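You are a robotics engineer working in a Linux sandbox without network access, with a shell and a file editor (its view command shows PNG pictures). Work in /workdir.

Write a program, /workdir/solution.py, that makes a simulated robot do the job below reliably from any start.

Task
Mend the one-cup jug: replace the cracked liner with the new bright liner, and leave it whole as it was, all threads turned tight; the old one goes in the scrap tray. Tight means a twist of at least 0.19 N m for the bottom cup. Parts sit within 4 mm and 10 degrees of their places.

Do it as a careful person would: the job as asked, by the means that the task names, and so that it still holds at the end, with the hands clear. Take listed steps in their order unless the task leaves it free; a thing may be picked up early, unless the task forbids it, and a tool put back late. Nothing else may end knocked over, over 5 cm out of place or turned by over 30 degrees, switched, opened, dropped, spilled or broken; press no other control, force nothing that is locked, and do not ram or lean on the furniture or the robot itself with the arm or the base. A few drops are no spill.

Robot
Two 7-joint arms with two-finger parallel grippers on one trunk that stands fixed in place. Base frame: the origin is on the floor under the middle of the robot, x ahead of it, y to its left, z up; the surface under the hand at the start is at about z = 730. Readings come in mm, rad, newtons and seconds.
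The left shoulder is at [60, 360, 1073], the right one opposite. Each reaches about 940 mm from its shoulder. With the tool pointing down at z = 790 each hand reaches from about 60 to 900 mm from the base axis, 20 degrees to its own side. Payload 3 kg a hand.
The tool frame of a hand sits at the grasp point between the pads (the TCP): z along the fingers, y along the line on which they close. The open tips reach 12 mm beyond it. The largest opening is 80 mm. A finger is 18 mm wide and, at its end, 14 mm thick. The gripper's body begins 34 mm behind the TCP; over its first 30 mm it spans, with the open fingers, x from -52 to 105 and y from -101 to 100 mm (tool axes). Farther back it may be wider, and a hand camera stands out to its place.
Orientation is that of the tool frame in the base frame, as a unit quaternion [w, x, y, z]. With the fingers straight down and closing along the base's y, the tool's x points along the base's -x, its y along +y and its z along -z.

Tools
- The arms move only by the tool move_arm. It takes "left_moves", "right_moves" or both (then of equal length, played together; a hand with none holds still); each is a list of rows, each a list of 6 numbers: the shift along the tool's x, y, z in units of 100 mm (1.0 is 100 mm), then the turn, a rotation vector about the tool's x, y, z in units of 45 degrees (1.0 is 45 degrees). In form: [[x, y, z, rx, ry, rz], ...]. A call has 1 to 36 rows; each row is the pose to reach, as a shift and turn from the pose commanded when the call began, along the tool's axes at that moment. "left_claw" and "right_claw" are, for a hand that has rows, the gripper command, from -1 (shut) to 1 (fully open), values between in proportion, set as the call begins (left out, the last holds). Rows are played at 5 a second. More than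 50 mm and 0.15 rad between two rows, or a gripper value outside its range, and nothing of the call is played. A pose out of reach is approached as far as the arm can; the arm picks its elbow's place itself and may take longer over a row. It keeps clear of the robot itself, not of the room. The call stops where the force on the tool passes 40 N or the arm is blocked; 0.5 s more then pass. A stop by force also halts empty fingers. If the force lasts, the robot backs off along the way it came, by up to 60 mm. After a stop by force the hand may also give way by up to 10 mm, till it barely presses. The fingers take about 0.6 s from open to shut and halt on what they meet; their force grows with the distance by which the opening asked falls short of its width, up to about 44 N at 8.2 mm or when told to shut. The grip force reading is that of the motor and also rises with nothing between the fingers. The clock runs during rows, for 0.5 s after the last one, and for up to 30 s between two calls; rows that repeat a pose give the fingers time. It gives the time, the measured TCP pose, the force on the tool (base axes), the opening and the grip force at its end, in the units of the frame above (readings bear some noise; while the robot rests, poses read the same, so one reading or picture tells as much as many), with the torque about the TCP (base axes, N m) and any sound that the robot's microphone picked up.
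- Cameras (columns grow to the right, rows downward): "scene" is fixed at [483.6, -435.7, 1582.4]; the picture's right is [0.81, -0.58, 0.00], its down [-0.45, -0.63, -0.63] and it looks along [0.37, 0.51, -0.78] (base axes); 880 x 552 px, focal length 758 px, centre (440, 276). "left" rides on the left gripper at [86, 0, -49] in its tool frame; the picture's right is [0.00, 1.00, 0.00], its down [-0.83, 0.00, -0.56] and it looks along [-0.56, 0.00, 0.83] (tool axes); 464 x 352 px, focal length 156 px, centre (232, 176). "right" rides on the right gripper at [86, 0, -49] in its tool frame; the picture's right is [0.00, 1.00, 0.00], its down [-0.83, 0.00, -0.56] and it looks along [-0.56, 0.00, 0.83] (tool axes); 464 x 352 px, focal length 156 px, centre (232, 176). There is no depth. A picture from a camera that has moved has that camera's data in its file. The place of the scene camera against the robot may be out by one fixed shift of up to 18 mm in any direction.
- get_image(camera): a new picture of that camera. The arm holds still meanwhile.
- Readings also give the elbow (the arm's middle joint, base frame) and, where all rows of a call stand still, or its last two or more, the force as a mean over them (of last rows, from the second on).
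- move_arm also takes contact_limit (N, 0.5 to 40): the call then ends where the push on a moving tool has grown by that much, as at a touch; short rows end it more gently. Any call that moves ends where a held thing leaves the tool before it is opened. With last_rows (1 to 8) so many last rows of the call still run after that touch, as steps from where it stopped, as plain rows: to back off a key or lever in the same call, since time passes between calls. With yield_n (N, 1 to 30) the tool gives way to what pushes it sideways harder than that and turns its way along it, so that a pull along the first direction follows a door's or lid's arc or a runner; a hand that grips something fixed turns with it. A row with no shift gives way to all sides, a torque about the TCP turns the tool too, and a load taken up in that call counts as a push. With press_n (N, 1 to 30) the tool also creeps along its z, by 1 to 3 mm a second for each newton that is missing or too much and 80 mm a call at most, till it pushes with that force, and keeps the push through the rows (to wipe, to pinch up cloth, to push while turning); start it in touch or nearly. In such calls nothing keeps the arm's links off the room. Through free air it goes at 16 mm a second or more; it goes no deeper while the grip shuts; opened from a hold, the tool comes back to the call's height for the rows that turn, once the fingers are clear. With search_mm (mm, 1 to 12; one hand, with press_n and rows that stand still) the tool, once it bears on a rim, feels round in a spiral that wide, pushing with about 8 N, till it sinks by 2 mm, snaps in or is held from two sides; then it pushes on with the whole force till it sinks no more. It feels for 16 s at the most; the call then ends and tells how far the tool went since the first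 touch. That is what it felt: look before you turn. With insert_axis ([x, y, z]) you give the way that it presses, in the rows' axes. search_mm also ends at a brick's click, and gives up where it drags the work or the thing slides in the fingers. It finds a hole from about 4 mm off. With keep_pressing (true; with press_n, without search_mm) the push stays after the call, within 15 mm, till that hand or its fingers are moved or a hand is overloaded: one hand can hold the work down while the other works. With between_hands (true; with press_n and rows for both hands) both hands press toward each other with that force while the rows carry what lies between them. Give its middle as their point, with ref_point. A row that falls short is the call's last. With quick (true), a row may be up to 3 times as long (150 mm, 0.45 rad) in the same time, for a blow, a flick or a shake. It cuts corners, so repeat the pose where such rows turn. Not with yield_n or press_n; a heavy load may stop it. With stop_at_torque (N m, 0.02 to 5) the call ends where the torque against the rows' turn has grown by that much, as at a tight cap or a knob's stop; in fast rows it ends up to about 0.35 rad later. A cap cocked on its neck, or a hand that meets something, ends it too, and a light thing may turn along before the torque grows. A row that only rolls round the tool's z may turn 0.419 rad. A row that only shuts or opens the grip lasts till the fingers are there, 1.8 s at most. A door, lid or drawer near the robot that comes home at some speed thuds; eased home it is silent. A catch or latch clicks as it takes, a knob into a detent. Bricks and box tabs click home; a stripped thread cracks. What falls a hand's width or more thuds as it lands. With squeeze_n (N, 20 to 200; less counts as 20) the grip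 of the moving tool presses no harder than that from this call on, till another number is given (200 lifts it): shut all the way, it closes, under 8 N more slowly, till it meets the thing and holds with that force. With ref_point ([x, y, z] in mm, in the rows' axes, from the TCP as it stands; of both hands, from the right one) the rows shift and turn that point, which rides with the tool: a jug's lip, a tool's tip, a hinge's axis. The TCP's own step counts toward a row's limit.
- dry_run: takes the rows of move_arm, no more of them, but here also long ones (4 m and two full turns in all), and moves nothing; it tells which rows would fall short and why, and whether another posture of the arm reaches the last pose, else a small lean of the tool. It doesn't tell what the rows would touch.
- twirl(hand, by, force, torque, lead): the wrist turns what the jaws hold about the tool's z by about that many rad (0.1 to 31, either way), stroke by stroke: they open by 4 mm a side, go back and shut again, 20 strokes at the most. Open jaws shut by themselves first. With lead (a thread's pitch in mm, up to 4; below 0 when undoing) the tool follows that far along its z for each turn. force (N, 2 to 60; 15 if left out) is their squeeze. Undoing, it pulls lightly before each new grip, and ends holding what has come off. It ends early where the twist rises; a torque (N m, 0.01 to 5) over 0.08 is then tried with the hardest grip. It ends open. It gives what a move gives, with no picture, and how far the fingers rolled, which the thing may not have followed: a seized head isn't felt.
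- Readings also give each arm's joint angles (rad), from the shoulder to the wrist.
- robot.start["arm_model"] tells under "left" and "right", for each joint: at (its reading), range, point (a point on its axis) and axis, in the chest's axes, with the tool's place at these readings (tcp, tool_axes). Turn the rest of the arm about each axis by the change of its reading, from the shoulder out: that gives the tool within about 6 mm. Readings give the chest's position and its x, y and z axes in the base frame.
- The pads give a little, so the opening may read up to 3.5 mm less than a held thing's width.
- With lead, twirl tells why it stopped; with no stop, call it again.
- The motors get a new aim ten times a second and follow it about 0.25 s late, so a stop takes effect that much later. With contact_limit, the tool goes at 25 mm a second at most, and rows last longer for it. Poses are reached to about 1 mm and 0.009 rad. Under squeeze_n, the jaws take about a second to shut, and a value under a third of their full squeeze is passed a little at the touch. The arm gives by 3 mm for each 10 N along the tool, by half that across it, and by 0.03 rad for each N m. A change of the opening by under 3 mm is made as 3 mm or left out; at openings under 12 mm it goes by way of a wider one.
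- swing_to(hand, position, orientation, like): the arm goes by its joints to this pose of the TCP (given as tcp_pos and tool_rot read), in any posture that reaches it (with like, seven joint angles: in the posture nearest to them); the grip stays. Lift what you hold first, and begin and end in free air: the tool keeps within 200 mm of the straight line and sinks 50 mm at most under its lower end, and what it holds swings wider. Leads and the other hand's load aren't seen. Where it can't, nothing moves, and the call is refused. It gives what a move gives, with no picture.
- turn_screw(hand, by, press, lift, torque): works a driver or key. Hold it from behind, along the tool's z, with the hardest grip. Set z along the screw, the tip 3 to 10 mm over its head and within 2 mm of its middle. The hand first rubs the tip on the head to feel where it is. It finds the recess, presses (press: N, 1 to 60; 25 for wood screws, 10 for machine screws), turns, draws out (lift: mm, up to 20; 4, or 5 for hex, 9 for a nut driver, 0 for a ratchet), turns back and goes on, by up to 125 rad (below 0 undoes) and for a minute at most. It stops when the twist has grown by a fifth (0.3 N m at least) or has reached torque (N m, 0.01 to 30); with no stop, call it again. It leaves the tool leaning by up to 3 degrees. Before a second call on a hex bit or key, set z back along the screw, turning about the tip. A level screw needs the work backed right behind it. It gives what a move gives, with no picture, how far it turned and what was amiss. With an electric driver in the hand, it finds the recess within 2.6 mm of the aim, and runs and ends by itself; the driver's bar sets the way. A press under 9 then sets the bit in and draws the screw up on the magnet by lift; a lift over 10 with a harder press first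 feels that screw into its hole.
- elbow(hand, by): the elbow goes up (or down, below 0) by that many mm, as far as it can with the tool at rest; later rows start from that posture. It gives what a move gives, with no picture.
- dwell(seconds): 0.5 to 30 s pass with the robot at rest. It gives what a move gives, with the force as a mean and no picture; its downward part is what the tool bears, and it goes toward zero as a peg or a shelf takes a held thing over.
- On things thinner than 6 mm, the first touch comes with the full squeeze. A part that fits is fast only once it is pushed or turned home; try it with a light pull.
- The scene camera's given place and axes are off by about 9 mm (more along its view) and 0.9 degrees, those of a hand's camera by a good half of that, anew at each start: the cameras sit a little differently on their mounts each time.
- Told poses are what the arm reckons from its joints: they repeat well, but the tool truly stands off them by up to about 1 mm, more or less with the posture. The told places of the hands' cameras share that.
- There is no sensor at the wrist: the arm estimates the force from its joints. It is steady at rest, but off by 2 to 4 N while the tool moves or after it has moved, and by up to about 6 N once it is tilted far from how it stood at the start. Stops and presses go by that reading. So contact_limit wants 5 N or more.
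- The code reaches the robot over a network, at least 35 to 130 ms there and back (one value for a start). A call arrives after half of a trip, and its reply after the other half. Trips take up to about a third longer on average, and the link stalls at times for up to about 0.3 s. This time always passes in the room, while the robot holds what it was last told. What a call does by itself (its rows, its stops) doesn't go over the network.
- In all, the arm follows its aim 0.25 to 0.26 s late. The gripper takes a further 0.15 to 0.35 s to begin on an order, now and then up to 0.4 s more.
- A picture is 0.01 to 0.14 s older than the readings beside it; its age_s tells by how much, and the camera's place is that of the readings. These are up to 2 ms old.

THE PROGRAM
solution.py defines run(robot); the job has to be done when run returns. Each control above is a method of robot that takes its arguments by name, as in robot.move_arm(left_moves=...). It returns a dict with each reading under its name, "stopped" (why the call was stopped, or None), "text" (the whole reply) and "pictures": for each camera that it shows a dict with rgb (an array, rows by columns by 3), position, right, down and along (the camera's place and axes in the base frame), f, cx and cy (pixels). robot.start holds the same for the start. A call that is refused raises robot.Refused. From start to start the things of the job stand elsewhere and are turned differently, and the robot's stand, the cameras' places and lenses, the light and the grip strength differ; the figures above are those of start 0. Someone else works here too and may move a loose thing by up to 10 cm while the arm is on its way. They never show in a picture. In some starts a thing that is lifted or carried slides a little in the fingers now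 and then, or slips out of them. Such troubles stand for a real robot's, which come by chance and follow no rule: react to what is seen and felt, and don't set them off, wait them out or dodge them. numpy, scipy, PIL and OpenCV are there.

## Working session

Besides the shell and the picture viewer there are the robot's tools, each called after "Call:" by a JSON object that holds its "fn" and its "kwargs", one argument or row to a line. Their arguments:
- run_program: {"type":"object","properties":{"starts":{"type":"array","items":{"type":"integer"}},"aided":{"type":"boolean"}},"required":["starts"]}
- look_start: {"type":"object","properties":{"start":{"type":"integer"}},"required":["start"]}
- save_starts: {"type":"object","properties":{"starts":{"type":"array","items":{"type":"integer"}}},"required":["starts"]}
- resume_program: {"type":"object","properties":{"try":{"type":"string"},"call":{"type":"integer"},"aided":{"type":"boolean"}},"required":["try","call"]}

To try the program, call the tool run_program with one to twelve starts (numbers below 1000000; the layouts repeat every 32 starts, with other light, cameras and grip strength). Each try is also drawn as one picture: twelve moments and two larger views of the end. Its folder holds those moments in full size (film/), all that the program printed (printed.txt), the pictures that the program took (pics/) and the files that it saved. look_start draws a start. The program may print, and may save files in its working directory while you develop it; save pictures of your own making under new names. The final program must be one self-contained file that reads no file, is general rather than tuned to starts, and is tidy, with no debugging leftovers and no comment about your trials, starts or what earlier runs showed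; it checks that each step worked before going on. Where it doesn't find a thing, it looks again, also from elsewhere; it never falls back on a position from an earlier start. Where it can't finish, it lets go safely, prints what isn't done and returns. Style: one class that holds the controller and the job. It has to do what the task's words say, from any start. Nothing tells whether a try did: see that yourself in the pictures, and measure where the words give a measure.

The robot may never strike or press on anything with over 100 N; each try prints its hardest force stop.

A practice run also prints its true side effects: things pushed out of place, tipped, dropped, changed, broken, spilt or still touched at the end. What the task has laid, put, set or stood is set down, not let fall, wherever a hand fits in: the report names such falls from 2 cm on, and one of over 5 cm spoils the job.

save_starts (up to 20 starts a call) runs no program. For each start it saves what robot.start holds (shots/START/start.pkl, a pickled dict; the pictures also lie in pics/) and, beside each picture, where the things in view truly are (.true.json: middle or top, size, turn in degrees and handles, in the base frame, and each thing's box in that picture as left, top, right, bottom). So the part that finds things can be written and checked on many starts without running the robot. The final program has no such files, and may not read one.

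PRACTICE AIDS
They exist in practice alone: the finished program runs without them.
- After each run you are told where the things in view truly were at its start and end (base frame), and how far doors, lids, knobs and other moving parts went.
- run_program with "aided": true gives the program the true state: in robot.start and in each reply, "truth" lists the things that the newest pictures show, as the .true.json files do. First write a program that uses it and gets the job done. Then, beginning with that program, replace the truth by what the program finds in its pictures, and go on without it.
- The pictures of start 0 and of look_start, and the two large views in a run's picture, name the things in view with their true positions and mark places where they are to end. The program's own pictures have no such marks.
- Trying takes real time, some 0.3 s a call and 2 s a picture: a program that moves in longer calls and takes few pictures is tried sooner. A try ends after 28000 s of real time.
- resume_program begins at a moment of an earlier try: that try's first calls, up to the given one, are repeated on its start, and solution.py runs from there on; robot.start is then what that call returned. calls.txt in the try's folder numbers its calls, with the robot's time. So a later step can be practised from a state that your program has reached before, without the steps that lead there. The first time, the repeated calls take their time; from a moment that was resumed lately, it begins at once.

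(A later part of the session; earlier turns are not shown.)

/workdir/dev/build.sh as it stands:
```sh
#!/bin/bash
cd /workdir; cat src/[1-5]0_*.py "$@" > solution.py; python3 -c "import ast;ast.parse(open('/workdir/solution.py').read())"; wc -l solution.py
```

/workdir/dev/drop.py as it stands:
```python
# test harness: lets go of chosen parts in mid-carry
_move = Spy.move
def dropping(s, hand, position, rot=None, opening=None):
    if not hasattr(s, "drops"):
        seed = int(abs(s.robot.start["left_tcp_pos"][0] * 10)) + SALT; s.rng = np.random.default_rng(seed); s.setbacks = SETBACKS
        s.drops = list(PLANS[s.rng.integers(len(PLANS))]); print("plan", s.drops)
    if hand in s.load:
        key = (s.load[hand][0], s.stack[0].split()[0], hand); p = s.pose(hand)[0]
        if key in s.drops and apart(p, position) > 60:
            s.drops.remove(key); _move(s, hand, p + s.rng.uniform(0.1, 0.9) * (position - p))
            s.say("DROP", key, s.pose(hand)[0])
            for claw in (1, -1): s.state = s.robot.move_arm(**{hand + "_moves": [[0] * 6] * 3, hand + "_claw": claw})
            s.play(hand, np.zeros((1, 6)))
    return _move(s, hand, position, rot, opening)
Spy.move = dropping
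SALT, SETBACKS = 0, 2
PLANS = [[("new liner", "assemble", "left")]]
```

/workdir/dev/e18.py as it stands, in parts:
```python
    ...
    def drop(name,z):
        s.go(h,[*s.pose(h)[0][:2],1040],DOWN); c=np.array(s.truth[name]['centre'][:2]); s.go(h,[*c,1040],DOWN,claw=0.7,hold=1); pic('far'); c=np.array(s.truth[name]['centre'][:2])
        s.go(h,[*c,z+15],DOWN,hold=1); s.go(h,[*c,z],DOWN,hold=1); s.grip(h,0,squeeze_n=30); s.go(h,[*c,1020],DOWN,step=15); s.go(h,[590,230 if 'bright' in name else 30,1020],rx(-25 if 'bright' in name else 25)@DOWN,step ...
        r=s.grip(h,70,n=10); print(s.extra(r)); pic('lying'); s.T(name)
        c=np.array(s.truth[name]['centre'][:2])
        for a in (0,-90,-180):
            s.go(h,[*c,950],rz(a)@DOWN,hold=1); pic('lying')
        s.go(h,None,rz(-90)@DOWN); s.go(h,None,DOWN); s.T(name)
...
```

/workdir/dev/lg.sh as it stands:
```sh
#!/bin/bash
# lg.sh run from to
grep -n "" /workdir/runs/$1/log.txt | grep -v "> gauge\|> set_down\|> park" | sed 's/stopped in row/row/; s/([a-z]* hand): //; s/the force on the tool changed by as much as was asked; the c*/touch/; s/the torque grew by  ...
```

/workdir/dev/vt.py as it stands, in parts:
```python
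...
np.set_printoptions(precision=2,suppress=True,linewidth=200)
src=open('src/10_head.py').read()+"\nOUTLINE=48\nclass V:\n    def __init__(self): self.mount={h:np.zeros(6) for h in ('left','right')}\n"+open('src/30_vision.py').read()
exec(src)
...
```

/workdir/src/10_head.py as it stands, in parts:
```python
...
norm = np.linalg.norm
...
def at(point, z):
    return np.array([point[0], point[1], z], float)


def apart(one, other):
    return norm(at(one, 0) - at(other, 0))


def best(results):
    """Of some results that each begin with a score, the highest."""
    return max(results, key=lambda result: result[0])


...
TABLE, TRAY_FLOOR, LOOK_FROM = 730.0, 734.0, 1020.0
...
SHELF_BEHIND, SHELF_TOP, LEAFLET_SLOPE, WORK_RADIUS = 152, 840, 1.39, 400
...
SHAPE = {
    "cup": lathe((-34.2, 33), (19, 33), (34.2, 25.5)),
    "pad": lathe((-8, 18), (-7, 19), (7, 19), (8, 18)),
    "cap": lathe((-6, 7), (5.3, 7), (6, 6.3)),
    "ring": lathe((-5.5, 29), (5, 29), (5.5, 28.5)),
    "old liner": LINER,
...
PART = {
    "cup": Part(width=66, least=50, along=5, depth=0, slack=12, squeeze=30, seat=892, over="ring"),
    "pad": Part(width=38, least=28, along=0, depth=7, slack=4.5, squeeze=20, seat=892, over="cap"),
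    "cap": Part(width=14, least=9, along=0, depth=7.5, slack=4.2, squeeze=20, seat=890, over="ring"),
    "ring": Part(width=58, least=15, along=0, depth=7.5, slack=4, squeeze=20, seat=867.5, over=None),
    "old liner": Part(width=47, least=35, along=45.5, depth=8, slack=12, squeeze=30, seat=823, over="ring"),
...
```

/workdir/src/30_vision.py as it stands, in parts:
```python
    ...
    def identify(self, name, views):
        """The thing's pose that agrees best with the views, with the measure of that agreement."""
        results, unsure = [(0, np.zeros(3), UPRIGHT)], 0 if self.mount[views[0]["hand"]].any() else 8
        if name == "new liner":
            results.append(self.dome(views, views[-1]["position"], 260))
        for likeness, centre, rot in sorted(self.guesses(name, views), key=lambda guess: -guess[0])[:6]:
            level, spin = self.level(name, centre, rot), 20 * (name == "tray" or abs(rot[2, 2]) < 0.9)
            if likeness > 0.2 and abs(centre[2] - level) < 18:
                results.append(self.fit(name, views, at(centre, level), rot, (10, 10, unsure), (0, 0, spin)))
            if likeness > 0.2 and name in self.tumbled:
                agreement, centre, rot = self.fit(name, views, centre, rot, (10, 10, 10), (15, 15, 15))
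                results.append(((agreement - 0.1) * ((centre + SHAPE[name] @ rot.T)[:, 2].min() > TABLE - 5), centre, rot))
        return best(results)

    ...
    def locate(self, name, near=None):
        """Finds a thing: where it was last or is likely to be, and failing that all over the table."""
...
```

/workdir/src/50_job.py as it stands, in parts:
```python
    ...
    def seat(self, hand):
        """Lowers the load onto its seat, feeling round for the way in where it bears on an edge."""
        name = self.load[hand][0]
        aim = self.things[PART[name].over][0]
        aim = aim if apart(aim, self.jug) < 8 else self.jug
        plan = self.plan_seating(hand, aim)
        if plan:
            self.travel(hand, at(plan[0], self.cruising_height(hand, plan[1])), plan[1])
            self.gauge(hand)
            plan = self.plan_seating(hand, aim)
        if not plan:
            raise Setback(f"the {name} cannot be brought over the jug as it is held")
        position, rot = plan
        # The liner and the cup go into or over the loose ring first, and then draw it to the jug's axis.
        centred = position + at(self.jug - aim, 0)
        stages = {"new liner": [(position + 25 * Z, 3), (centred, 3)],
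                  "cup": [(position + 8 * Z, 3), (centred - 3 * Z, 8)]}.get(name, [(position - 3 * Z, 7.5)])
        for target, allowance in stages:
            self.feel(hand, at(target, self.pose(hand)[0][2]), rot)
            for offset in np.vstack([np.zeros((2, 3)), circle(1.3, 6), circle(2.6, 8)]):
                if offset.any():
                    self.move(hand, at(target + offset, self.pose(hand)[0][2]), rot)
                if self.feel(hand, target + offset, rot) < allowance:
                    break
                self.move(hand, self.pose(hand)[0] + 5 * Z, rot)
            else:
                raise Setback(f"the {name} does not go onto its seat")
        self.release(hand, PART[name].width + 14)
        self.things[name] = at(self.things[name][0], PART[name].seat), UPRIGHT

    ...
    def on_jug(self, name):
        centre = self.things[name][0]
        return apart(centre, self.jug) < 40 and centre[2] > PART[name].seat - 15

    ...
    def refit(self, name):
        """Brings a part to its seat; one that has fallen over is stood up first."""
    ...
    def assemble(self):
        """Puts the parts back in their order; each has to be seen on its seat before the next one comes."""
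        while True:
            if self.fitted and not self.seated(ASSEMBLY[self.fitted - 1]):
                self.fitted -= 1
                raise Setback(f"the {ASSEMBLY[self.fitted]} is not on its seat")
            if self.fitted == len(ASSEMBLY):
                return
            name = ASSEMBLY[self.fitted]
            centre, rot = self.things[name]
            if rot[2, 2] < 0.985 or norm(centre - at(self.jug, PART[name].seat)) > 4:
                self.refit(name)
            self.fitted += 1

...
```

Call:
{"fn": "run_program", "kwargs": {
  "starts": [31,6,1,2,4,13,15,17,18,20,21,23],
  "aided": true
}}

```text
start 31: the program ran to its end; ended at 427 s after 265 calls; force stops 0; side effects: none; picture: runs/044_start31/film.png
truly, at the start (base frame, mm): one-cup jug middle [808.0, 110.0, 802.0], turned -90.0 degrees; bright liner middle [708.0, 73.0, 799.0], turned -150.0 degrees; bottom cup middle [808.0, 130.0, 885.0], turned -90.0 degrees; scrap top [814.0, -113.0, 734.0], turned -121.0 degrees; scrap tray middle [814.0, -113.0, 747.0], turned -121.0 degrees
truly, at the end (base frame, mm): one-cup jug middle [808.0, 108.0, 802.0], turned -89.0 degrees; bottom cup middle [808.0, 129.0, 885.0], turned -88.0 degrees; cracked liner middle [817.0, -115.0, 757.0], turned -32.0 degrees; scrap top [814.0, -113.0, 734.0], turned -121.0 degrees
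The jug is mended.
rel yaw 1.0

start 6: the program ran to its end; ended at 432 s after 262 calls; force stops 0; side effects: none; picture: runs/044_start6/film.png
truly, at the start (base frame, mm): one-cup jug middle [758.0, 160.0, 802.0], turned -90.0 degrees; bright liner middle [751.0, 320.0, 799.0], turned 67.0 degrees; bottom cup middle [758.0, 180.0, 885.0], turned -90.0 degrees; scrap top [780.0, -55.0, 734.0], turned -115.0 degrees; scrap tray middle [780.0, -55.0, 747.0], turned -115.0 degrees
truly, at the end (base frame, mm): one-cup jug middle [759.0, 159.0, 802.0], turned -90.0 degrees; bottom cup middle [759.0, 179.0, 885.0], turned -87.0 degrees; cracked liner middle [771.0, -48.0, 758.0], turned -27.0 degrees
The jug is mended.
rel yaw 3.0

start 1: the program ran to its end; ended at 420 s after 257 calls; force stops 0; side effects: none; picture: runs/044_start1/film.png
truly, at the start (base frame, mm): one-cup jug middle [708.0, 10.0, 802.0], turned -90.0 degrees; bright liner middle [672.0, 218.0, 799.0], turned -151.0 degrees; bottom cup middle [708.0, 30.0, 885.0], turned -90.0 degrees; scrap top [738.0, -228.0, 734.0], turned -108.0 degrees; scrap tray middle [738.0, -228.0, 747.0], turned -108.0 degrees
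truly, at the end (base frame, mm): one-cup jug middle [709.0, 9.0, 802.0], turned -90.0 degrees; bottom cup middle [709.0, 30.0, 885.0], turned -87.0 degrees; cracked liner middle [754.0, -232.0, 758.0], turned -17.0 degrees; scrap top [738.0, -228.0, 734.0], turned -108.0 degrees; scrap tray middle [738.0, -228.0, 747.0], turned -108.0 degrees
The jug is mended.
rel yaw 3.0

start 2: the program ran to its end; ended at 413 s after 262 calls; force stops 0; side effects: none; picture: runs/044_start2/film.png
truly, at the start (base frame, mm): one-cup jug middle [758.0, 60.0, 802.0], turned -90.0 degrees; bright liner middle [659.0, 64.0, 799.0], turned -125.0 degrees; bottom cup middle [758.0, 80.0, 885.0], turned -90.0 degrees; scrap top [683.0, -136.0, 734.0], turned -125.0 degrees; scrap tray middle [683.0, -136.0, 747.0], turned -125.0 degrees
truly, at the end (base frame, mm): one-cup jug middle [758.0, 58.0, 802.0], turned -89.0 degrees; bottom cup middle [758.0, 79.0, 885.0], turned -88.0 degrees; cracked liner middle [704.0, -147.0, 758.0], turned -36.0 degrees; scrap top [683.0, -136.0, 734.0], turned -125.0 degrees; scrap tray middle [683.0, -136.0, 747.0], turned -125.0 degrees
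The jug is mended.
rel yaw 1.0

start 4: the program ran to its end; ended at 489 s after 303 calls; force stops 0; side effects: none; picture: runs/044_start4/film.png
truly, at the start (base frame, mm): one-cup jug middle [758.0, 110.0, 802.0], turned -90.0 degrees; bright liner middle [692.0, 276.0, 799.0], turned -22.0 degrees; bottom cup middle [758.0, 130.0, 885.0], turned -90.0 degrees; scrap top [701.0, -105.0, 734.0], turned -104.0 degrees; scrap tray middle [701.0, -105.0, 747.0], turned -104.0 degrees
truly, at the end (base frame, mm): one-cup jug middle [759.0, 108.0, 802.0], turned -89.0 degrees; bottom cup middle [758.0, 129.0, 885.0], turned -87.0 degrees; cracked liner middle [729.0, -111.0, 757.0], turned -15.0 degrees; scrap top [701.0, -105.0, 734.0], turned -104.0 degrees
Setback: the new liner slipped out of the fingers.
The jug is mended.
rel yaw 2.0

start 13: the program ran to its end; ended at 433 s after 258 calls; force stops 0; side effects: none; picture: runs/044_start13/film.png
truly, at the start (base frame, mm): one-cup jug middle [808.0, 110.0, 802.0], turned -90.0 degrees; bright liner middle [769.0, 236.0, 799.0], turned 156.0 degrees; bottom cup middle [808.0, 130.0, 885.0], turned -90.0 degrees; scrap top [742.0, -104.0, 734.0], turned -59.0 degrees; scrap tray middle [742.0, -104.0, 747.0], turned -59.0 degrees
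truly, at the end (base frame, mm): one-cup jug middle [808.0, 109.0, 802.0], turned -90.0 degrees; bottom cup middle [808.0, 130.0, 885.0], turned -88.0 degrees; cracked liner middle [745.0, -101.0, 757.0], turned 30.0 degrees; scrap top [742.0, -104.0, 734.0], turned -59.0 degrees
The jug is mended.
rel yaw 2.0

start 15: the program ran to its end; ended at 428 s after 258 calls; force stops 0; side effects: none; picture: runs/044_start15/film.png
truly, at the start (base frame, mm): one-cup jug middle [708.0, 110.0, 802.0], turned -90.0 degrees; bright liner middle [710.0, 287.0, 799.0], turned 34.0 degrees; bottom cup middle [708.0, 130.0, 885.0], turned -90.0 degrees; scrap top [724.0, -101.0, 734.0], turned -122.0 degrees; scrap tray middle [724.0, -101.0, 747.0], turned -122.0 degrees
truly, at the end (base frame, mm): one-cup jug middle [708.0, 109.0, 802.0], turned -90.0 degrees; bottom cup middle [708.0, 130.0, 885.0], turned -88.0 degrees; cracked liner middle [714.0, -95.0, 758.0], turned 150.0 degrees
The jug is mended.
rel yaw 2.0

start 17: the program ran to its end; ended at 486 s after 301 calls; force stops 0; side effects: none; picture: runs/044_start17/film.png
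truly, at the start (base frame, mm): one-cup jug middle [808.0, 110.0, 802.0], turned -90.0 degrees; bright liner middle [803.0, 286.0, 799.0], turned -153.0 degrees; bottom cup middle [808.0, 130.0, 885.0], turned -90.0 degrees; scrap top [675.0, -114.0, 734.0], turned -101.0 degrees; scrap tray middle [675.0, -114.0, 747.0], turned -101.0 degrees
truly, at the end (base frame, mm): one-cup jug middle [809.0, 109.0, 802.0], turned -90.0 degrees; bottom cup middle [809.0, 130.0, 885.0], turned -88.0 degrees; cracked liner middle [647.0, -108.0, 757.0], turned 169.0 degrees; scrap top [675.0, -114.0, 734.0], turned -101.0 degrees; scrap tray middle [675.0, -114.0, 747.0], turned -101.0 degrees
Setback: the new liner slipped out of the fingers.
The jug is mended.
rel yaw 2.0

start 18: the program ran to its end; ended at 433 s after 262 calls; force stops 0; side effects: none; picture: runs/044_start18/film.png
truly, at the start (base frame, mm): one-cup jug middle [758.0, 10.0, 802.0], turned -90.0 degrees; bright liner middle [683.0, 279.0, 799.0], turned 158.0 degrees; bottom cup middle [758.0, 30.0, 885.0], turned -90.0 degrees; scrap top [736.0, -201.0, 734.0], turned -64.0 degrees; scrap tray middle [736.0, -201.0, 747.0], turned -64.0 degrees
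truly, at the end (base frame, mm): one-cup jug middle [759.0, 9.0, 802.0], turned -89.0 degrees; bottom cup middle [759.0, 29.0, 885.0], turned -88.0 degrees; cracked liner middle [729.0, -203.0, 758.0], turned 25.0 degrees; scrap top [736.0, -201.0, 734.0], turned -64.0 degrees; pump bellows middle [708.0, 475.0, 744.0], turned -90.0 degrees; scrap tray middle [736.0, -201.0, 747.0], turned -64.0 degrees
The jug is mended.
rel yaw 1.0

start 20: the program ran to its end; ended at 422 s after 261 calls; force stops 0; side effects: none; picture: runs/044_start20/film.png
truly, at the start (base frame, mm): one-cup jug middle [758.0, 159.0, 802.0], turned -90.0 degrees; bright liner middle [746.0, 385.0, 799.0], turned -6.0 degrees; bottom cup middle [758.0, 180.0, 885.0], turned -90.0 degrees; scrap top [721.0, -20.0, 734.0], turned -100.0 degrees; scrap tray middle [721.0, -20.0, 747.0], turned -100.0 degrees
truly, at the end (base frame, mm): one-cup jug middle [759.0, 158.0, 802.0], turned -89.0 degrees; bottom cup middle [759.0, 179.0, 885.0], turned -88.0 degrees; cracked liner middle [716.0, -19.0, 758.0], turned -10.0 degrees; scrap top [721.0, -20.0, 734.0], turned -100.0 degrees
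The jug is mended.
rel yaw 1.0

start 21: the program ran to its end; ended at 435 s after 261 calls; force stops 0; side effects: none; picture: runs/044_start21/film.png
truly, at the start (base frame, mm): one-cup jug middle [708.0, 9.0, 802.0], turned -90.0 degrees; bright liner middle [748.0, 255.0, 799.0], turned -93.0 degrees; bottom cup middle [708.0, 30.0, 885.0], turned -90.0 degrees; scrap top [597.0, -185.0, 734.0], turned -92.0 degrees; pump bellows middle [658.0, 475.0, 744.0], turned -90.0 degrees; scrap tray middle [597.0, -185.0, 747.0], turned -92.0 degrees; pump spring middle [733.0, 470.0, 743.0], turned -90.0 degrees; press cap middle [813.0, 450.0, 737.0], turned -90.0 degrees
truly, at the end (base frame, mm): one-cup jug middle [709.0, 9.0, 802.0], turned -90.0 degrees; bottom cup middle [709.0, 30.0, 885.0], turned -91.0 degrees; cracked liner middle [625.0, -185.0, 757.0], turned -2.0 degrees; scrap top [597.0, -185.0, 734.0], turned -92.0 degrees; scrap tray middle [597.0, -185.0, 747.0], turned -92.0 degrees; pump spring middle [733.0, 470.0, 743.0], turned -90.0 degrees
The jug is mended.
rel yaw -1.0

start 23: the program ran to its end; ended at 486 s after 300 calls; force stops 0; side effects: none; picture: runs/044_start23/film.png
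truly, at the start (base frame, mm): one-cup jug middle [708.0, 10.0, 802.0], turned -90.0 degrees; bright liner middle [732.0, 171.0, 799.0], turned -24.0 degrees; bottom cup middle [708.0, 30.0, 885.0], turned -90.0 degrees; scrap top [662.0, -166.0, 734.0], turned -95.0 degrees; scrap tray middle [662.0, -166.0, 747.0], turned -95.0 degrees
truly, at the end (base frame, mm): one-cup jug middle [708.0, 9.0, 802.0], turned -91.0 degrees; bottom cup middle [708.0, 30.0, 885.0], turned -85.0 degrees; cracked liner middle [667.0, -167.0, 757.0], turned -5.0 degrees; scrap top [662.0, -166.0, 734.0], turned -95.0 degrees; pump bellows middle [658.0, 475.0, 744.0], turned -90.0 degrees; scrap tray middle [662.0, -166.0, 747.0], turned -95.0 degrees; pump spring middle [733.0, 470.0, 743.0], turned -90.0 degrees
Setback: something is in the way to the cap.
The jug is mended.
rel yaw 6.0
```

```bash
cd /workdir; for r in 4 17; do n=$(grep -n "slipped" runs/044_start$r/log.txt | head -1 | cut -d: -f1); dev/lg.sh 044_start$r $((n-14)) $((n+36)) | grep -v "> locate\|identify \(cup\|pad\|cap\|tray\)"; echo; done; n=$(grep -n "in the way" runs/044_start23/log.txt | head -1 | cut -d: -f1); dev/lg.sh 044_start23 $((n-9)) $((n+26)) | grep -v "> locate"
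```

```text
85: 241.8 #141 0.1 0.6 fit ring [27] q 0.91 [757.8 130.1 867.5] moved [ 0.6 -0.5 0. ] err [-0.2 0.1 -0.5] tt 0 
86: 241.8 #141 0.1 0.6 confirm left ring True
87: 241.8 #141 0.1 0.6 seated ring True
88: 241.8 #141 0.1 0.6 > refit new liner
90: 245.8 #145 -0.2 0.6 identify new liner [28, 29] q 0.54 [690.4 275.1 799. ] axis [0. 0. 1.] err [-1.6 -0.9 0. ] tt 0
91: 245.8 #145 -0.2 0.6 > pick new liner
92: 245.8 #146 -0.2 0.6 plan_grip left new liner (([690.4, 275.1, 852.5]), ([ 0., -0., 0.]))
93: 249.1 #149 -0.2 0.6 confirm left new liner True
94: 252.4 #151 -0.2 0.6 feel left [691.4, 275.1, 853.3] above 0.8
95: 254.4 #152 -0.2 0.6 grip left new liner [691.1, 275.2, 852.2] w 46.2
96: 254.4 #152 -0.2 0.6 > seat left
97: 254.4 #153 -0.2 0.6 plan_seating left (([757.5, 130.1, 887.2]), ([ 0., -0., 0.]))
98: 256.7 #154 -0.2 0.6 stop left [691.0, 275.2, 1003.5] row 9 the held thing left the tool; the commanded pose is now the thud [-1.4, 0.8, -0.7]
99: 256.7 #154 -0.2 0.6 ! seat left ('the new liner slipped out of the fingers')
100: 256.7 #154 -0.2 0.6 ! refit new liner ('the new liner slipped out of the fingers')
101: 256.7 #154 -0.2 0.6 ! assemble ('the new liner slipped out of the fingers')
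102: 256.7 #154 -0.2 0.6 > recover
104: 259.6 #158 -0.2 0.6 identify new liner [31, 32] q 0.56 [688.4 268.6 799. ] axis [0. 0. 1.] err [-1.6 -0.4 0. ] tt 0
113: 280.1 #176 -0.1 0.6 > assemble
114: 282.6 #178 0.0 0.6 fit ring [41] q 0.90 [757.7 129.9 867.5] moved [ 0.5 -0.8 0. ] err [-0.3 -0.1 -0.5] tt 0 
115: 282.6 #178 0.0 0.6 confirm left ring True
116: 282.6 #178 0.0 0.6 seated ring True
117: 282.6 #178 0.0 0.6 > refit new liner
119: 286.5 #182 -0.2 0.6 identify new liner [42, 43] q 0.52 [688.8 269.1 799. ] axis [0. 0. 1.] err [-1.2 0.1 0. ] tt 0
120: 286.5 #182 -0.2 0.6 > pick new liner
121: 286.5 #183 -0.2 0.6 plan_grip left new liner (([688.8, 269.1, 852.5]), ([ 0., -0., 0.]))
122: 290.2 #186 -0.2 0.6 confirm left new liner True
123: 293.6 #188 -0.2 0.6 feel left [688.6, 269.2, 852.7] above 0.2
124: 296.0 #189 -0.2 0.6 grip left new liner [688.6, 269.3, 852.7] w 46.2
125: 296.0 #189 -0.2 0.6 > seat left
126: 296.0 #190 -0.2 0.6 plan_seating left (([757.5, 129.9, 887.2]), ([ 0., -0., 0.]))
128: 301.1 #194 0.0 0.6 plan_seating left (([757.5, 129.9, 887.2]), ([ 0., -0., 0.]))
129: 302.5 #195 0.0 0.6 feel left [757.4, 129.9, 1019.3] above -0.1
130: 310.4 #196 0.0 0.6 feel left [757.7, 130.3, 912.4] above 0.2
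131: 311.4 #197 0.0 0.6 feel left [757.9, 130.5, 913.3] above 0.9
132: 314.4 #198 0.0 0.6 feel left [756.1, 130.5, 886.4] above -0.8
133: 318.7 #202 0.0 0.6 confirm left new liner True
134: 318.7 #202 0.0 0.6 seated new liner True
135: 319.9 #204 0.0 0.6 fit ring [47] q 0.66 [758.1 130.9 867.5] moved [0.9 0.3 0. ] err [ 0.1 -0.1 -0.5] tt 0 

86: 238.3 #140 0.2 0.6 fit ring [27] q 0.93 [809.7 129.8 867.5] moved [ 1.6 -0.2 0. ] err [ 0.7 -0.2 -0.5] tt 0 
87: 238.3 #140 0.2 0.6 confirm left ring True
88: 238.3 #140 0.2 0.6 seated ring True
89: 238.3 #140 0.2 0.6 > refit new liner
91: 242.4 #144 -0.0 0.6 identify new liner [28, 29] q 0.58 [802.3 285. 799. ] axis [0. 0. 1.] err [-0.7 -1. 0. ] tt 0
92: 242.4 #144 -0.0 0.6 > pick new liner
93: 242.4 #145 -0.0 0.6 plan_grip left new liner (([802.3, 285. , 852.5]), ([ 0., -0., 0.]))
94: 245.7 #148 -0.1 0.6 confirm left new liner True
95: 249.1 #150 -0.1 0.6 feel left [803.5, 287.0, 852.6] above 0.1
96: 250.9 #151 -0.1 0.6 grip left new liner [803.5, 287.0, 852.7] w 45.9
97: 250.9 #151 -0.1 0.6 > seat left
98: 250.9 #152 -0.1 0.6 plan_seating left (([809.9, 129.8, 887.2]), ([ 0., -0., 0.]))
99: 252.5 #153 -0.1 0.6 stop left [803.4, 286.4, 924.0] row 4 the held thing left the tool; the commanded pose is now the [0.4, -2.2, 0.0]
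100: 252.5 #153 -0.1 0.6 ! seat left ('the new liner slipped out of the fingers')
101: 252.5 #153 -0.1 0.6 ! refit new liner ('the new liner slipped out of the fingers')
102: 252.5 #153 -0.1 0.6 ! assemble ('the new liner slipped out of the fingers')
103: 252.5 #153 -0.1 0.6 > recover
105: 256.3 #157 -0.0 0.6 identify new liner [31, 32] q 0.59 [802.6 287.3 799. ] axis [0. 0. 1.] err [-1.4 -0.7 0. ] tt 0
114: 278.3 #175 -0.1 0.6 > assemble
115: 281.0 #177 0.1 0.6 fit ring [41] q 0.92 [809.7 129.7 867.5] moved [ 1.6 -0.4 0. ] err [ 0.7 -0.3 -0.5] tt 0 
116: 281.0 #177 0.1 0.6 confirm left ring True
117: 281.0 #177 0.1 0.6 seated ring True
118: 281.0 #177 0.1 0.6 > refit new liner
120: 285.2 #181 -0.0 0.6 identify new liner [42, 43] q 0.60 [803. 287.4 799. ] axis [0. 0. 1.] err [-1. -0.6 0. ] tt 0
121: 285.2 #181 -0.0 0.6 > pick new liner
122: 285.2 #182 -0.0 0.6 plan_grip left new liner (([803. , 287.4, 852.5]), ([ 0., -0., 0.]))
123: 288.7 #185 -0.1 0.6 confirm left new liner True
124: 292.2 #187 -0.1 0.6 feel left [803.9, 287.3, 852.5] above 0.0
125: 293.8 #188 -0.1 0.6 grip left new liner [803.9, 287.3, 852.6] w 45.9
126: 293.8 #188 -0.1 0.6 > seat left
127: 293.8 #189 -0.1 0.6 plan_seating left (([809.6, 129.7, 887.2]), ([ 0., -0., 0.]))
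129: 299.1 #193 0.2 0.6 plan_seating left (([809.6, 129.7, 887.2]), ([ 0., -0., 0.]))
130: 300.4 #194 0.2 0.6 feel left [809.8, 130.3, 1020.0] above 0.0
131: 308.2 #195 0.1 0.6 feel left [809.8, 129.2, 912.2] above 0.0
132: 309.2 #196 0.1 0.6 feel left [808.3, 130.0, 912.2] above 0.0
133: 312.2 #197 0.1 0.6 feel left [807.4, 130.1, 887.4] above 0.2
134: 316.6 #201 0.1 0.6 confirm left new liner True
135: 316.6 #201 0.1 0.6 seated new liner True
136: 317.8 #203 0.1 0.6 fit ring [47] q 0.67 [809.1 129.7 867.5] moved [ 1. -0.4 0. ] err [ 1.1 -0.3 -0.5] tt 0 

111: 269.7 #170 0.2 0.7 > refit cap
112: 269.7 #170 0.2 0.7 > pick cap
113: 269.7 #171 0.2 0.7 plan_grip left cap (([469.2, 91.7, 743.5]), ([ 0., -0., 0.]))
114: 274.1 #174 0.2 0.7 fit cap [36] q 0.96 [468.9 91.7 736. ] moved [-0.3 -0. 0. ] err [0.9 0.7 0. ] tt 0 
115: 274.1 #174 0.2 0.7 confirm left cap True
116: 276.4 #176 0.3 0.7 stop left [470.0, 91.3, 764.3] row 3 touch [-0.3, -0.2, 0.0]
117: 276.4 #176 0.3 0.7 feel left [470.0, 91.3, 764.3] above 20.8
118: 278.5 #178 0.3 0.7 stop left [469.4, 91.1, 764.8] row 3 touch [-1.0, -0.5, -0.2]
119: 278.5 #178 0.3 0.7 feel left [469.4, 91.1, 764.8] above 21.3
120: 278.5 #178 0.3 0.7 ! pick cap ('something is in the way to the cap')
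121: 278.5 #178 0.3 0.7 ! refit cap ('something is in the way to the cap')
122: 278.5 #178 0.3 0.7 ! assemble ('something is in the way to the cap')
123: 278.5 #178 0.3 0.7 > recover
125: 287.8 #184 -0.1 0.8 identify tray [37, 38] q 0.79 [ 662.6 -166.8 747.5] axis [0. 0. 1.] err [ 0.6 -0.8 0.5] tt 0
127: 295.0 #189 0.1 0.7 identify cup [39, 40] q 0.71 [502.6 154.9 764.2] axis [0. 0. 1.] err [-0.4 -0.1 0.2] tt 0
129: 298.6 #193 0.1 0.7 identify pad [41, 42] q 0.89 [618.9 165.8 738. ] axis [0. 0. 1.] err [ 0.9 -0.2 0. ] tt 0
131: 302.1 #197 0.1 0.7 identify cap [43, 44] q 0.92 [468.7 91.8 736. ] axis [0. 0. 1.] err [0.7 0.8 0. ] tt 0
132: 302.1 #197 0.1 0.7 > assemble
133: 304.4 #199 0.2 0.7 fit ring [45] q 0.63 [710.3 32.4 867.5] moved [1.9 1.1 0. ] err [ 1.3 1.4 -0.5] tt 0 
134: 304.4 #199 0.2 0.7 confirm left ring True
135: 304.4 #199 0.2 0.7 seated ring True
136: 304.4 #199 0.2 0.7 > refit cap
137: 304.4 #199 0.2 0.7 > pick cap
138: 304.4 #200 0.2 0.7 plan_grip left cap (([467.6, 90.7, 746. ]), ([ 8.5, -8.5, 45. ]))
139: 309.0 #203 0.5 0.7 fit cap [46] q 0.96 [469. 91.6 736. ] moved [ 0.3 -0.2 0. ] err [1. 0.6 0. ] tt 0 
140: 309.0 #203 0.5 0.7 confirm left cap True
141: 311.9 #205 0.7 0.7 feel left [467.8, 90.4, 745.9] above -0.1
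142: 314.1 #206 0.7 0.7 grip left cap [467.9, 90.4, 745.9] w 13.3
143: 314.1 #206 0.7 0.7 > seat left
144: 314.1 #207 0.7 0.7 plan_seating left (([708.7, 32.4, 899.9]), ([ 0., -12., 0.]))
146: 320.2 #210 0.4 0.7 fit cap [47] q 0.75 [710.5 32. 913.6] moved [0. 0. 1.2] err [ 0.5 -0. 0.6] tt 0 
```

```bash
cd /workdir; grep -n "plan_parking\|fit cup" runs/044_start23/log.txt | cut -c1-200 | head -8; python3 - <<'EOF'
def sub(f, a, b, n=1):
    s = open(f).read(); assert s.count(a) >= 1, (f, a); open(f, 'w').write(s.replace(a, b, n))
J='src/50_job.py'
sub(J,'''        aim = self.things[PART[name].over][0]
        aim = aim if apart(aim, self.jug) < 8 else self.jug
''','''        aim = self.things[PART[name].over][0] if PART[name].over else self.jug
''')
sub(J,'''                  "cup": [(position + 8 * Z, 3), (centred - 3 * Z, 8)]}.get(name, [(position - 3 * Z, 7.5)])''',
'''                  "cup": [(position + 8 * Z, 3), (centred - 3 * Z, 8)],
                  "ring": [(position - Z, 22)]}.get(name, [(position - 3 * Z, 7.5)])''')
sub(J,'''        if name == "new liner":
            self.locate(name)
        for _ in range(7):''','''        if name == "new liner" and not self.on_jug(name):
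            self.locate(name)
        for _ in range(7):''')
sub(J,'''            centre, rot = self.things[name]
            if rot[2, 2] < 0.985 or norm(centre - at(self.jug, PART[name].seat)) > 4:
                self.refit(name)
''','''            if name != "ring" or name in self.tumbled:
                self.refit(name)
''')
V='src/30_vision.py'
sub(V,'''                results.append(((agreement - 0.1) * ((centre + SHAPE[name] @ rot.T)[:, 2].min() > TABLE - 5), centre, rot))
        return best(results)''','''                if (centre + SHAPE[name] @ rot.T)[:, 2].min() > TABLE - 5:
                    results.append((agreement - 0.2, centre, rot))  # to lean on something is the less likely way
        return best(result for result in results
                    if not result[0] or self.jug is None or apart(result[1], self.jug) < WORK_RADIUS)''')
EOF
python3 - <<'EOF'
s=open('/workdir/dev/drop.py').read()
s=s[:s.index('SALT, SETBACKS')]+'''SALT, SETBACKS = 0, 7
PLANS = [[("new liner", "assemble", "left")], [("old liner", "scrap", "left")], [("old liner", "scrap", "right")], [("cup", "take_off", "left")],
         [("pad", "take_off", "left")], [("cap", "take_off", "left")], [("cup", "assemble", "left")], [("pad", "assemble", "left")], [("cap", "assemble", "left")]]
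'''
s=s.replace('s.drops = list(PLANS[s.rng.integers(len(PLANS))])','s.drops = list(PLANS[nth() % len(PLANS)])')
s+='''import os
def nth():
    for k in range(999):
        try: os.mkdir(f"/workdir/dev/ctr/{k}"); return k
        except FileExistsError: pass
'''
open('/workdir/dev/drop.py','w').write(s)
EOF
rm -rf dev/ctr; mkdir dev/ctr; chmod 777 dev/ctr; dev/build.sh dev/spy.py dev/drop.py
```

```text
5:  16.2 # 13  0.1  0.1      fit cup [2, 3, 4, 5] q 0.90 [708.5  31.3 884.5] moved [-0.8 -1.1  0. ] err [ 0.5  1.3 -0.5] truetilt 0 [-3.1  2.5 -6.2]
22: 102.9 # 57  0.1 -0.2      fit cup [12, 13] q 0.85 [707.8  31.1 891.9] moved [-0.7 -0.2  3.9] err [ 0.8  1.1 -0.1] truetilt 0 
31: 112.9 # 68  0.2 -0.2        fit cup [18] q 0.73 [708.3  31.4 892. ] moved [-0.2  0.2  0. ] err [1.3 1.4 0. ] truetilt 0 
36: 120.4 # 74  0.2 -0.2      plan_parking left (array([559.4,  91.3, 769.1]), array([ 0., -0.,  0.]))
38: 124.2 # 77  0.0 -0.2        fit cup [20] q 0.43 [557.6  90.4 952.8] moved [ 0.   0.  -1.7] err [ 0.6  0.4 -1.2] truetilt 0 
51: 142.7 # 90  0.2 -0.2      plan_parking left (array([618.6, 166.3, 745.4]), array([ 0., -0.,  0.]))
65: 165.3 #105  0.2 -0.2      plan_parking left (array([468.7,  91.3, 743.5]), array([ 0., -0.,  0.]))
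170: 354.0 #235  0.4  0.7    > refit cup
1095 solution.py
```

```bash
cd /workdir; python3 - <<'EOF'
s=open('/workdir/dev/drop.py').read()
s=s.replace("        except FileExistsError: pass\n","        except FileExistsError: pass\n        except OSError: return int(np.random.randint(999))\n")
open('/workdir/dev/drop.py','w').write(s)
EOF
dev/build.sh dev/spy.py dev/drop.py
```

```text
1096 solution.py
```

Call:
{"fn": "run_program", "kwargs": {
  "starts": [24,26,27,29,0,3,5,12,14],
  "aided": true
}}

```text
start 24: the program ran to its end; ended at 374 s after 276 calls; force stops 0; side effects: rw cracked was dropped, not set down; picture: runs/045_start24/film.png
truly, at the start (base frame, mm): one-cup jug middle [708.0, -41.0, 802.0], turned -90.0 degrees; bright liner middle [770.0, 168.0, 799.0], turned -170.0 degrees; bottom cup middle [708.0, -20.0, 885.0], turned -90.0 degrees; scrap top [611.0, -282.0, 734.0], turned -70.0 degrees; scrap tray middle [611.0, -282.0, 747.0], turned -70.0 degrees; leaflet middle [974.0, -63.0, 973.0], turned -91.0 degrees
truly, at the end (base frame, mm): one-cup jug middle [717.0, -38.0, 802.0], turned -63.0 degrees; bright liner middle [770.0, 168.0, 799.0], turned -170.0 degrees; centring ring middle [707.0, -20.0, 868.0], turned -62.0 degrees; tip cap middle [468.0, 40.0, 736.0], turned -63.0 degrees; pressure pad middle [618.0, 115.0, 738.0], turned -63.0 degrees; bottom cup middle [558.0, 40.0, 764.0], turned 120.0 degrees; cracked liner middle [611.0, -125.0, 754.0], turned -125.0 degrees; scrap top [611.0, -282.0, 734.0], turned -70.0 degrees; scrap tray middle [611.0, -282.0, 747.0], turned -70.0 degrees; pump bellows middle [658.0, 425.0, 744.0], turned -90.0 degrees; pump spring middle [733.0, 420.0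, 743.0], turned -90.0 degrees
plan [('old liner', 'scrap', 'right')]
Setback: the old liner slipped out of the fingers.
Setback: no hand can get at the old liner.
Setback: no hand can get at the old liner.
Setback: no hand can get at the old liner.
Setback: no hand can get at the old liner.
Stopped: no hand can get at the old liner. Not done: lay the old liner in the tray, put the jug together, tighten the cup.
rel yaw 183.0

start 26: the program ran to its end; ended at 410 s after 284 calls; force stops 0; side effects: none; picture: runs/045_start26/film.png
truly, at the start (base frame, mm): one-cup jug middle [708.0, 10.0, 802.0], turned -90.0 degrees; bright liner middle [778.0, 160.0, 799.0], turned -55.0 degrees; bottom cup middle [708.0, 30.0, 885.0], turned -90.0 degrees; scrap top [670.0, -175.0, 734.0], turned -79.0 degrees; pump bellows middle [658.0, 475.0, 744.0], turned -90.0 degrees; scrap tray middle [670.0, -175.0, 747.0], turned -79.0 degrees; pump spring middle [733.0, 470.0, 743.0], turned -90.0 degrees; leaflet middle [962.0, -7.0, 973.0], turned -90.0 degrees; press cap middle [813.0, 450.0, 737.0], turned -90.0 degrees
truly, at the end (base frame, mm): one-cup jug middle [717.0, 11.0, 802.0], turned -63.0 degrees; bright liner middle [709.0, 30.0, 823.0], turned -55.0 degrees; centring ring middle [709.0, 30.0, 868.0], turned -62.0 degrees; tip cap middle [632.0, 77.0, 736.0], turned -63.0 degrees; pressure pad middle [618.0, 165.0, 738.0], turned -63.0 degrees; bottom cup middle [559.0, 89.0, 764.0], turned 120.0 degrees; cracked liner middle [666.0, -179.0, 758.0], turned 11.0 degrees; scrap top [670.0, -175.0, 734.0], turned -79.0 degrees; pump bellows middle [658.0, 475.0, 744.0], turned -90.0 degrees; scrap tray middle [670.0, -175.0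, 747.0], turned -79.0 degrees; pump spring middle [733.0, 470.0, 743.0], turned -90.0 degrees
plan [('cap', 'assemble', 'left')]
Setback: the cap slipped out of the fingers.
Setback: no hand can get at the cap.
Setback: no hand can get at the cap.
Setback: no hand can get at the cap.
Setback: no hand can get at the cap.
Stopped: no hand can get at the cap. Not done: put the jug together, tighten the cup.
rel yaw 183.0

start 27: the program ran to its end; ended at 249 s after 187 calls; force stops 0; side effects: none; picture: runs/045_start27/film.png
truly, at the start (base frame, mm): one-cup jug middle [708.0, 109.0, 802.0], turned -90.0 degrees; bright liner middle [657.0, 242.0, 799.0], turned -146.0 degrees; bottom cup middle [708.0, 130.0, 885.0], turned -90.0 degrees; scrap top [669.0, -75.0, 734.0], turned -129.0 degrees
truly, at the end (base frame, mm): one-cup jug middle [716.0, 112.0, 802.0], turned -63.0 degrees; bright liner middle [657.0, 242.0, 799.0], turned -146.0 degrees; centring ring middle [707.0, 130.0, 868.0], turned -53.0 degrees; tip cap middle [706.0, 129.0, 890.0], turned -61.0 degrees; bottom cup middle [558.0, 190.0, 764.0], turned 119.0 degrees; cracked liner middle [707.0, 130.0, 823.0], turned -62.0 degrees; scrap top [669.0, -75.0, 734.0], turned -129.0 degrees; pump bellows middle [658.0, 575.0, 744.0], turned -90.0 degrees
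plan [('pad', 'take_off', 'left')]
Setback: the pad slipped out of the fingers.
Stopped: the pad is nowhere to be seen. Not done: take off the pad, take off the cap, lay the old liner in the tray, put the jug together, tighten the cup.
rel yaw 182.0

start 29: the program ran to its end; ended at 486 s after 305 calls; force stops 0; side effects: none; picture: runs/045_start29/film.png
truly, at the start (base frame, mm): one-cup jug middle [758.0, 59.0, 802.0], turned -90.0 degrees; bright liner middle [842.0, 221.0, 799.0], turned 61.0 degrees; bottom cup middle [758.0, 80.0, 885.0], turned -90.0 degrees; scrap top [735.0, -148.0, 734.0], turned -94.0 degrees
truly, at the end (base frame, mm): one-cup jug middle [759.0, 58.0, 802.0], turned -89.0 degrees; bottom cup middle [759.0, 79.0, 885.0], turned -86.0 degrees; cracked liner middle [737.0, -147.0, 758.0], turned -5.0 degrees; scrap top [735.0, -148.0, 734.0], turned -94.0 degrees; pump bellows middle [708.0, 525.0, 744.0], turned -90.0 degrees
plan [('pad', 'assemble', 'left')]
Setback: the pad slipped out of the fingers.
The jug is mended.
rel yaw 3.0

start 0: the program ran to its end; ended at 513 s after 397 calls; force stops 0; side effects: rw cup is still touched; picture: runs/045_start0/film.png
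truly, at the start (base frame, mm): one-cup jug middle [758.0, 59.0, 802.0], turned -90.0 degrees; bright liner middle [651.0, 187.0, 799.0], turned -21.0 degrees; bottom cup middle [758.0, 80.0, 885.0], turned -90.0 degrees; scrap top [793.0, -166.0, 734.0], turned -73.0 degrees
truly, at the end (base frame, mm): one-cup jug middle [767.0, 61.0, 802.0], turned -63.0 degrees; bright liner middle [757.0, 80.0, 823.0], turned -21.0 degrees; centring ring middle [758.0, 80.0, 868.0], turned -58.0 degrees; pressure pad middle [758.0, 78.0, 892.0], turned -56.0 degrees; bottom cup middle [470.0, 169.0, 972.0], turned 131.0 degrees; cracked liner middle [786.0, -169.0, 758.0], turned 18.0 degrees; scrap top [793.0, -166.0, 734.0], turned -73.0 degrees
plan [('cup', 'assemble', 'left')]
Setback: the cup slipped out of the fingers.
Setback: there is no room to set the cup down.
Setback: there is no room to set the cup down.
Setback: there is no room to set the cup down.
Setback: there is no room to set the cup down.
Stopped: there is no room to set the cup down. Not done: put the jug together, tighten the cup.
The left hand is not clear: there is no room to set the cup down.
rel yaw 194.0

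start 3: the program ran to its end; ended at 467 s after 319 calls; force stops 0; side effects: none; picture: runs/045_start3/film.png
truly, at the start (base frame, mm): one-cup jug middle [758.0, 60.0, 802.0], turned -90.0 degrees; bright liner middle [582.0, 145.0, 799.0], turned 23.0 degrees; bottom cup middle [758.0, 80.0, 885.0], turned -90.0 degrees; scrap top [826.0, -202.0, 734.0], turned -71.0 degrees; scrap tray middle [826.0, -202.0, 747.0], turned -71.0 degrees; pump bellows middle [708.0, 525.0, 744.0], turned -90.0 degrees
truly, at the end (base frame, mm): one-cup jug middle [759.0, 59.0, 802.0], turned -90.0 degrees; bottom cup middle [759.0, 79.0, 885.0], turned -89.0 degrees; cracked liner middle [837.0, -197.0, 758.0], turned 19.0 degrees; scrap top [821.0, -203.0, 734.0], turned -71.0 degrees; pump bellows middle [708.0, 525.0, 744.0], turned -90.0 degrees
plan [('old liner', 'scrap', 'left')]
Setback: the old liner slipped out of the fingers.
The jug is mended.
rel yaw 1.0

start 5: the program ran to its end; ended at 967 s after 769 calls; force stops 0; side effects: none; picture: runs/045_start5/film.png
truly, at the start (base frame, mm): one-cup jug middle [708.0, 10.0, 802.0], turned -90.0 degrees; bright liner middle [728.0, 177.0, 799.0], turned -113.0 degrees; bottom cup middle [708.0, 30.0, 885.0], turned -90.0 degrees; scrap top [793.0, -203.0, 734.0], turned -84.0 degrees; scrap tray middle [793.0, -203.0, 747.0], turned -84.0 degrees
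truly, at the end (base frame, mm): one-cup jug middle [718.0, 11.0, 802.0], turned -64.0 degrees; bright liner middle [665.0, 163.0, 753.0], turned 135.0 degrees; centring ring middle [708.0, 30.0, 868.0], turned -63.0 degrees; tip cap middle [496.0, 175.0, 736.0], turned -64.0 degrees; pressure pad middle [613.0, 170.0, 738.0], turned -63.0 degrees; bottom cup middle [559.0, 89.0, 764.0], turned 120.0 degrees; cracked liner middle [804.0, -206.0, 757.0], turned 5.0 degrees; scrap top [787.0, -204.0, 734.0], turned -84.0 degrees; pump bellows middle [658.0, 475.0, 744.0], turned -90.0 degrees; pump spring middle [733.0, 470.0, 743.0], turned -90.0 degrees
plan [('new liner', 'assemble', 'left')]
Setback: the new liner slipped out of the fingers.
Setback: the new liner is not where it was.
Setback: the right hand fell short.
swing right
swing left
Setback: the new liner is not where it was.
Setback: the new liner is not where it was.
swing left
Stopped: the new liner is not where it was. Not done: put the jug together, tighten the cup.
rel yaw 184.0

start 12: the program ran to its end; ended at 404 s after 300 calls; force stops 0; side effects: none; picture: runs/045_start12/film.png
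truly, at the start (base frame, mm): one-cup jug middle [758.0, 60.0, 802.0], turned -90.0 degrees; bright liner middle [861.0, -8.0, 799.0], turned 165.0 degrees; bottom cup middle [758.0, 80.0, 885.0], turned -90.0 degrees; scrap top [620.0, -156.0, 734.0], turned -72.0 degrees; scrap tray middle [620.0, -156.0, 747.0], turned -72.0 degrees; pump bellows middle [708.0, 525.0, 744.0], turned -90.0 degrees; pump spring middle [783.0, 520.0, 743.0], turned -90.0 degrees
truly, at the end (base frame, mm): one-cup jug middle [767.0, 62.0, 802.0], turned -63.0 degrees; bright liner middle [757.0, 81.0, 823.0], turned -180.0 degrees; centring ring middle [757.0, 81.0, 868.0], turned -62.0 degrees; tip cap middle [568.0, 129.0, 736.0], turned -62.0 degrees; pressure pad middle [668.0, 216.0, 738.0], turned -55.0 degrees; bottom cup middle [609.0, 140.0, 764.0], turned 119.0 degrees; cracked liner middle [631.0, -150.0, 758.0], turned 19.0 degrees; scrap top [620.0, -156.0, 734.0], turned -72.0 degrees; scrap tray middle [620.0, -156.0, 747.0], turned -72.0 degrees
plan [('cap', 'take_off', 'left')]
Setback: the cap slipped out of the fingers.
Setback: the new liner is not where it was.
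Setback: the new liner is not where it was.
Setback: no hand can get at the cap.
Setback: no hand can get at the cap.
Stopped: no hand can get at the cap. Not done: put the jug together, tighten the cup.
rel yaw 182.0

start 14: the program ran to its end; ended at 512 s after 338 calls; force stops 0; side effects: none; picture: runs/045_start14/film.png
truly, at the start (base frame, mm): one-cup jug middle [758.0, 59.0, 802.0], turned -90.0 degrees; bright liner middle [841.0, 102.0, 799.0], turned -19.0 degrees; bottom cup middle [758.0, 80.0, 885.0], turned -90.0 degrees; scrap top [720.0, -194.0, 734.0], turned -74.0 degrees; scrap tray middle [720.0, -194.0, 747.0], turned -74.0 degrees
truly, at the end (base frame, mm): one-cup jug middle [759.0, 58.0, 802.0], turned -90.0 degrees; bottom cup middle [759.0, 79.0, 885.0], turned -18.0 degrees; cracked liner middle [712.0, -196.0, 758.0], turned 17.0 degrees; scrap top [720.0, -194.0, 734.0], turned -74.0 degrees; scrap tray middle [720.0, -194.0, 747.0], turned -74.0 degrees; pump bellows middle [708.0, 525.0, 744.0], turned -90.0 degrees
plan [('cup', 'take_off', 'left')]
Setback: the cup slipped out of the fingers.
The jug is mended.
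rel yaw 72.0
```

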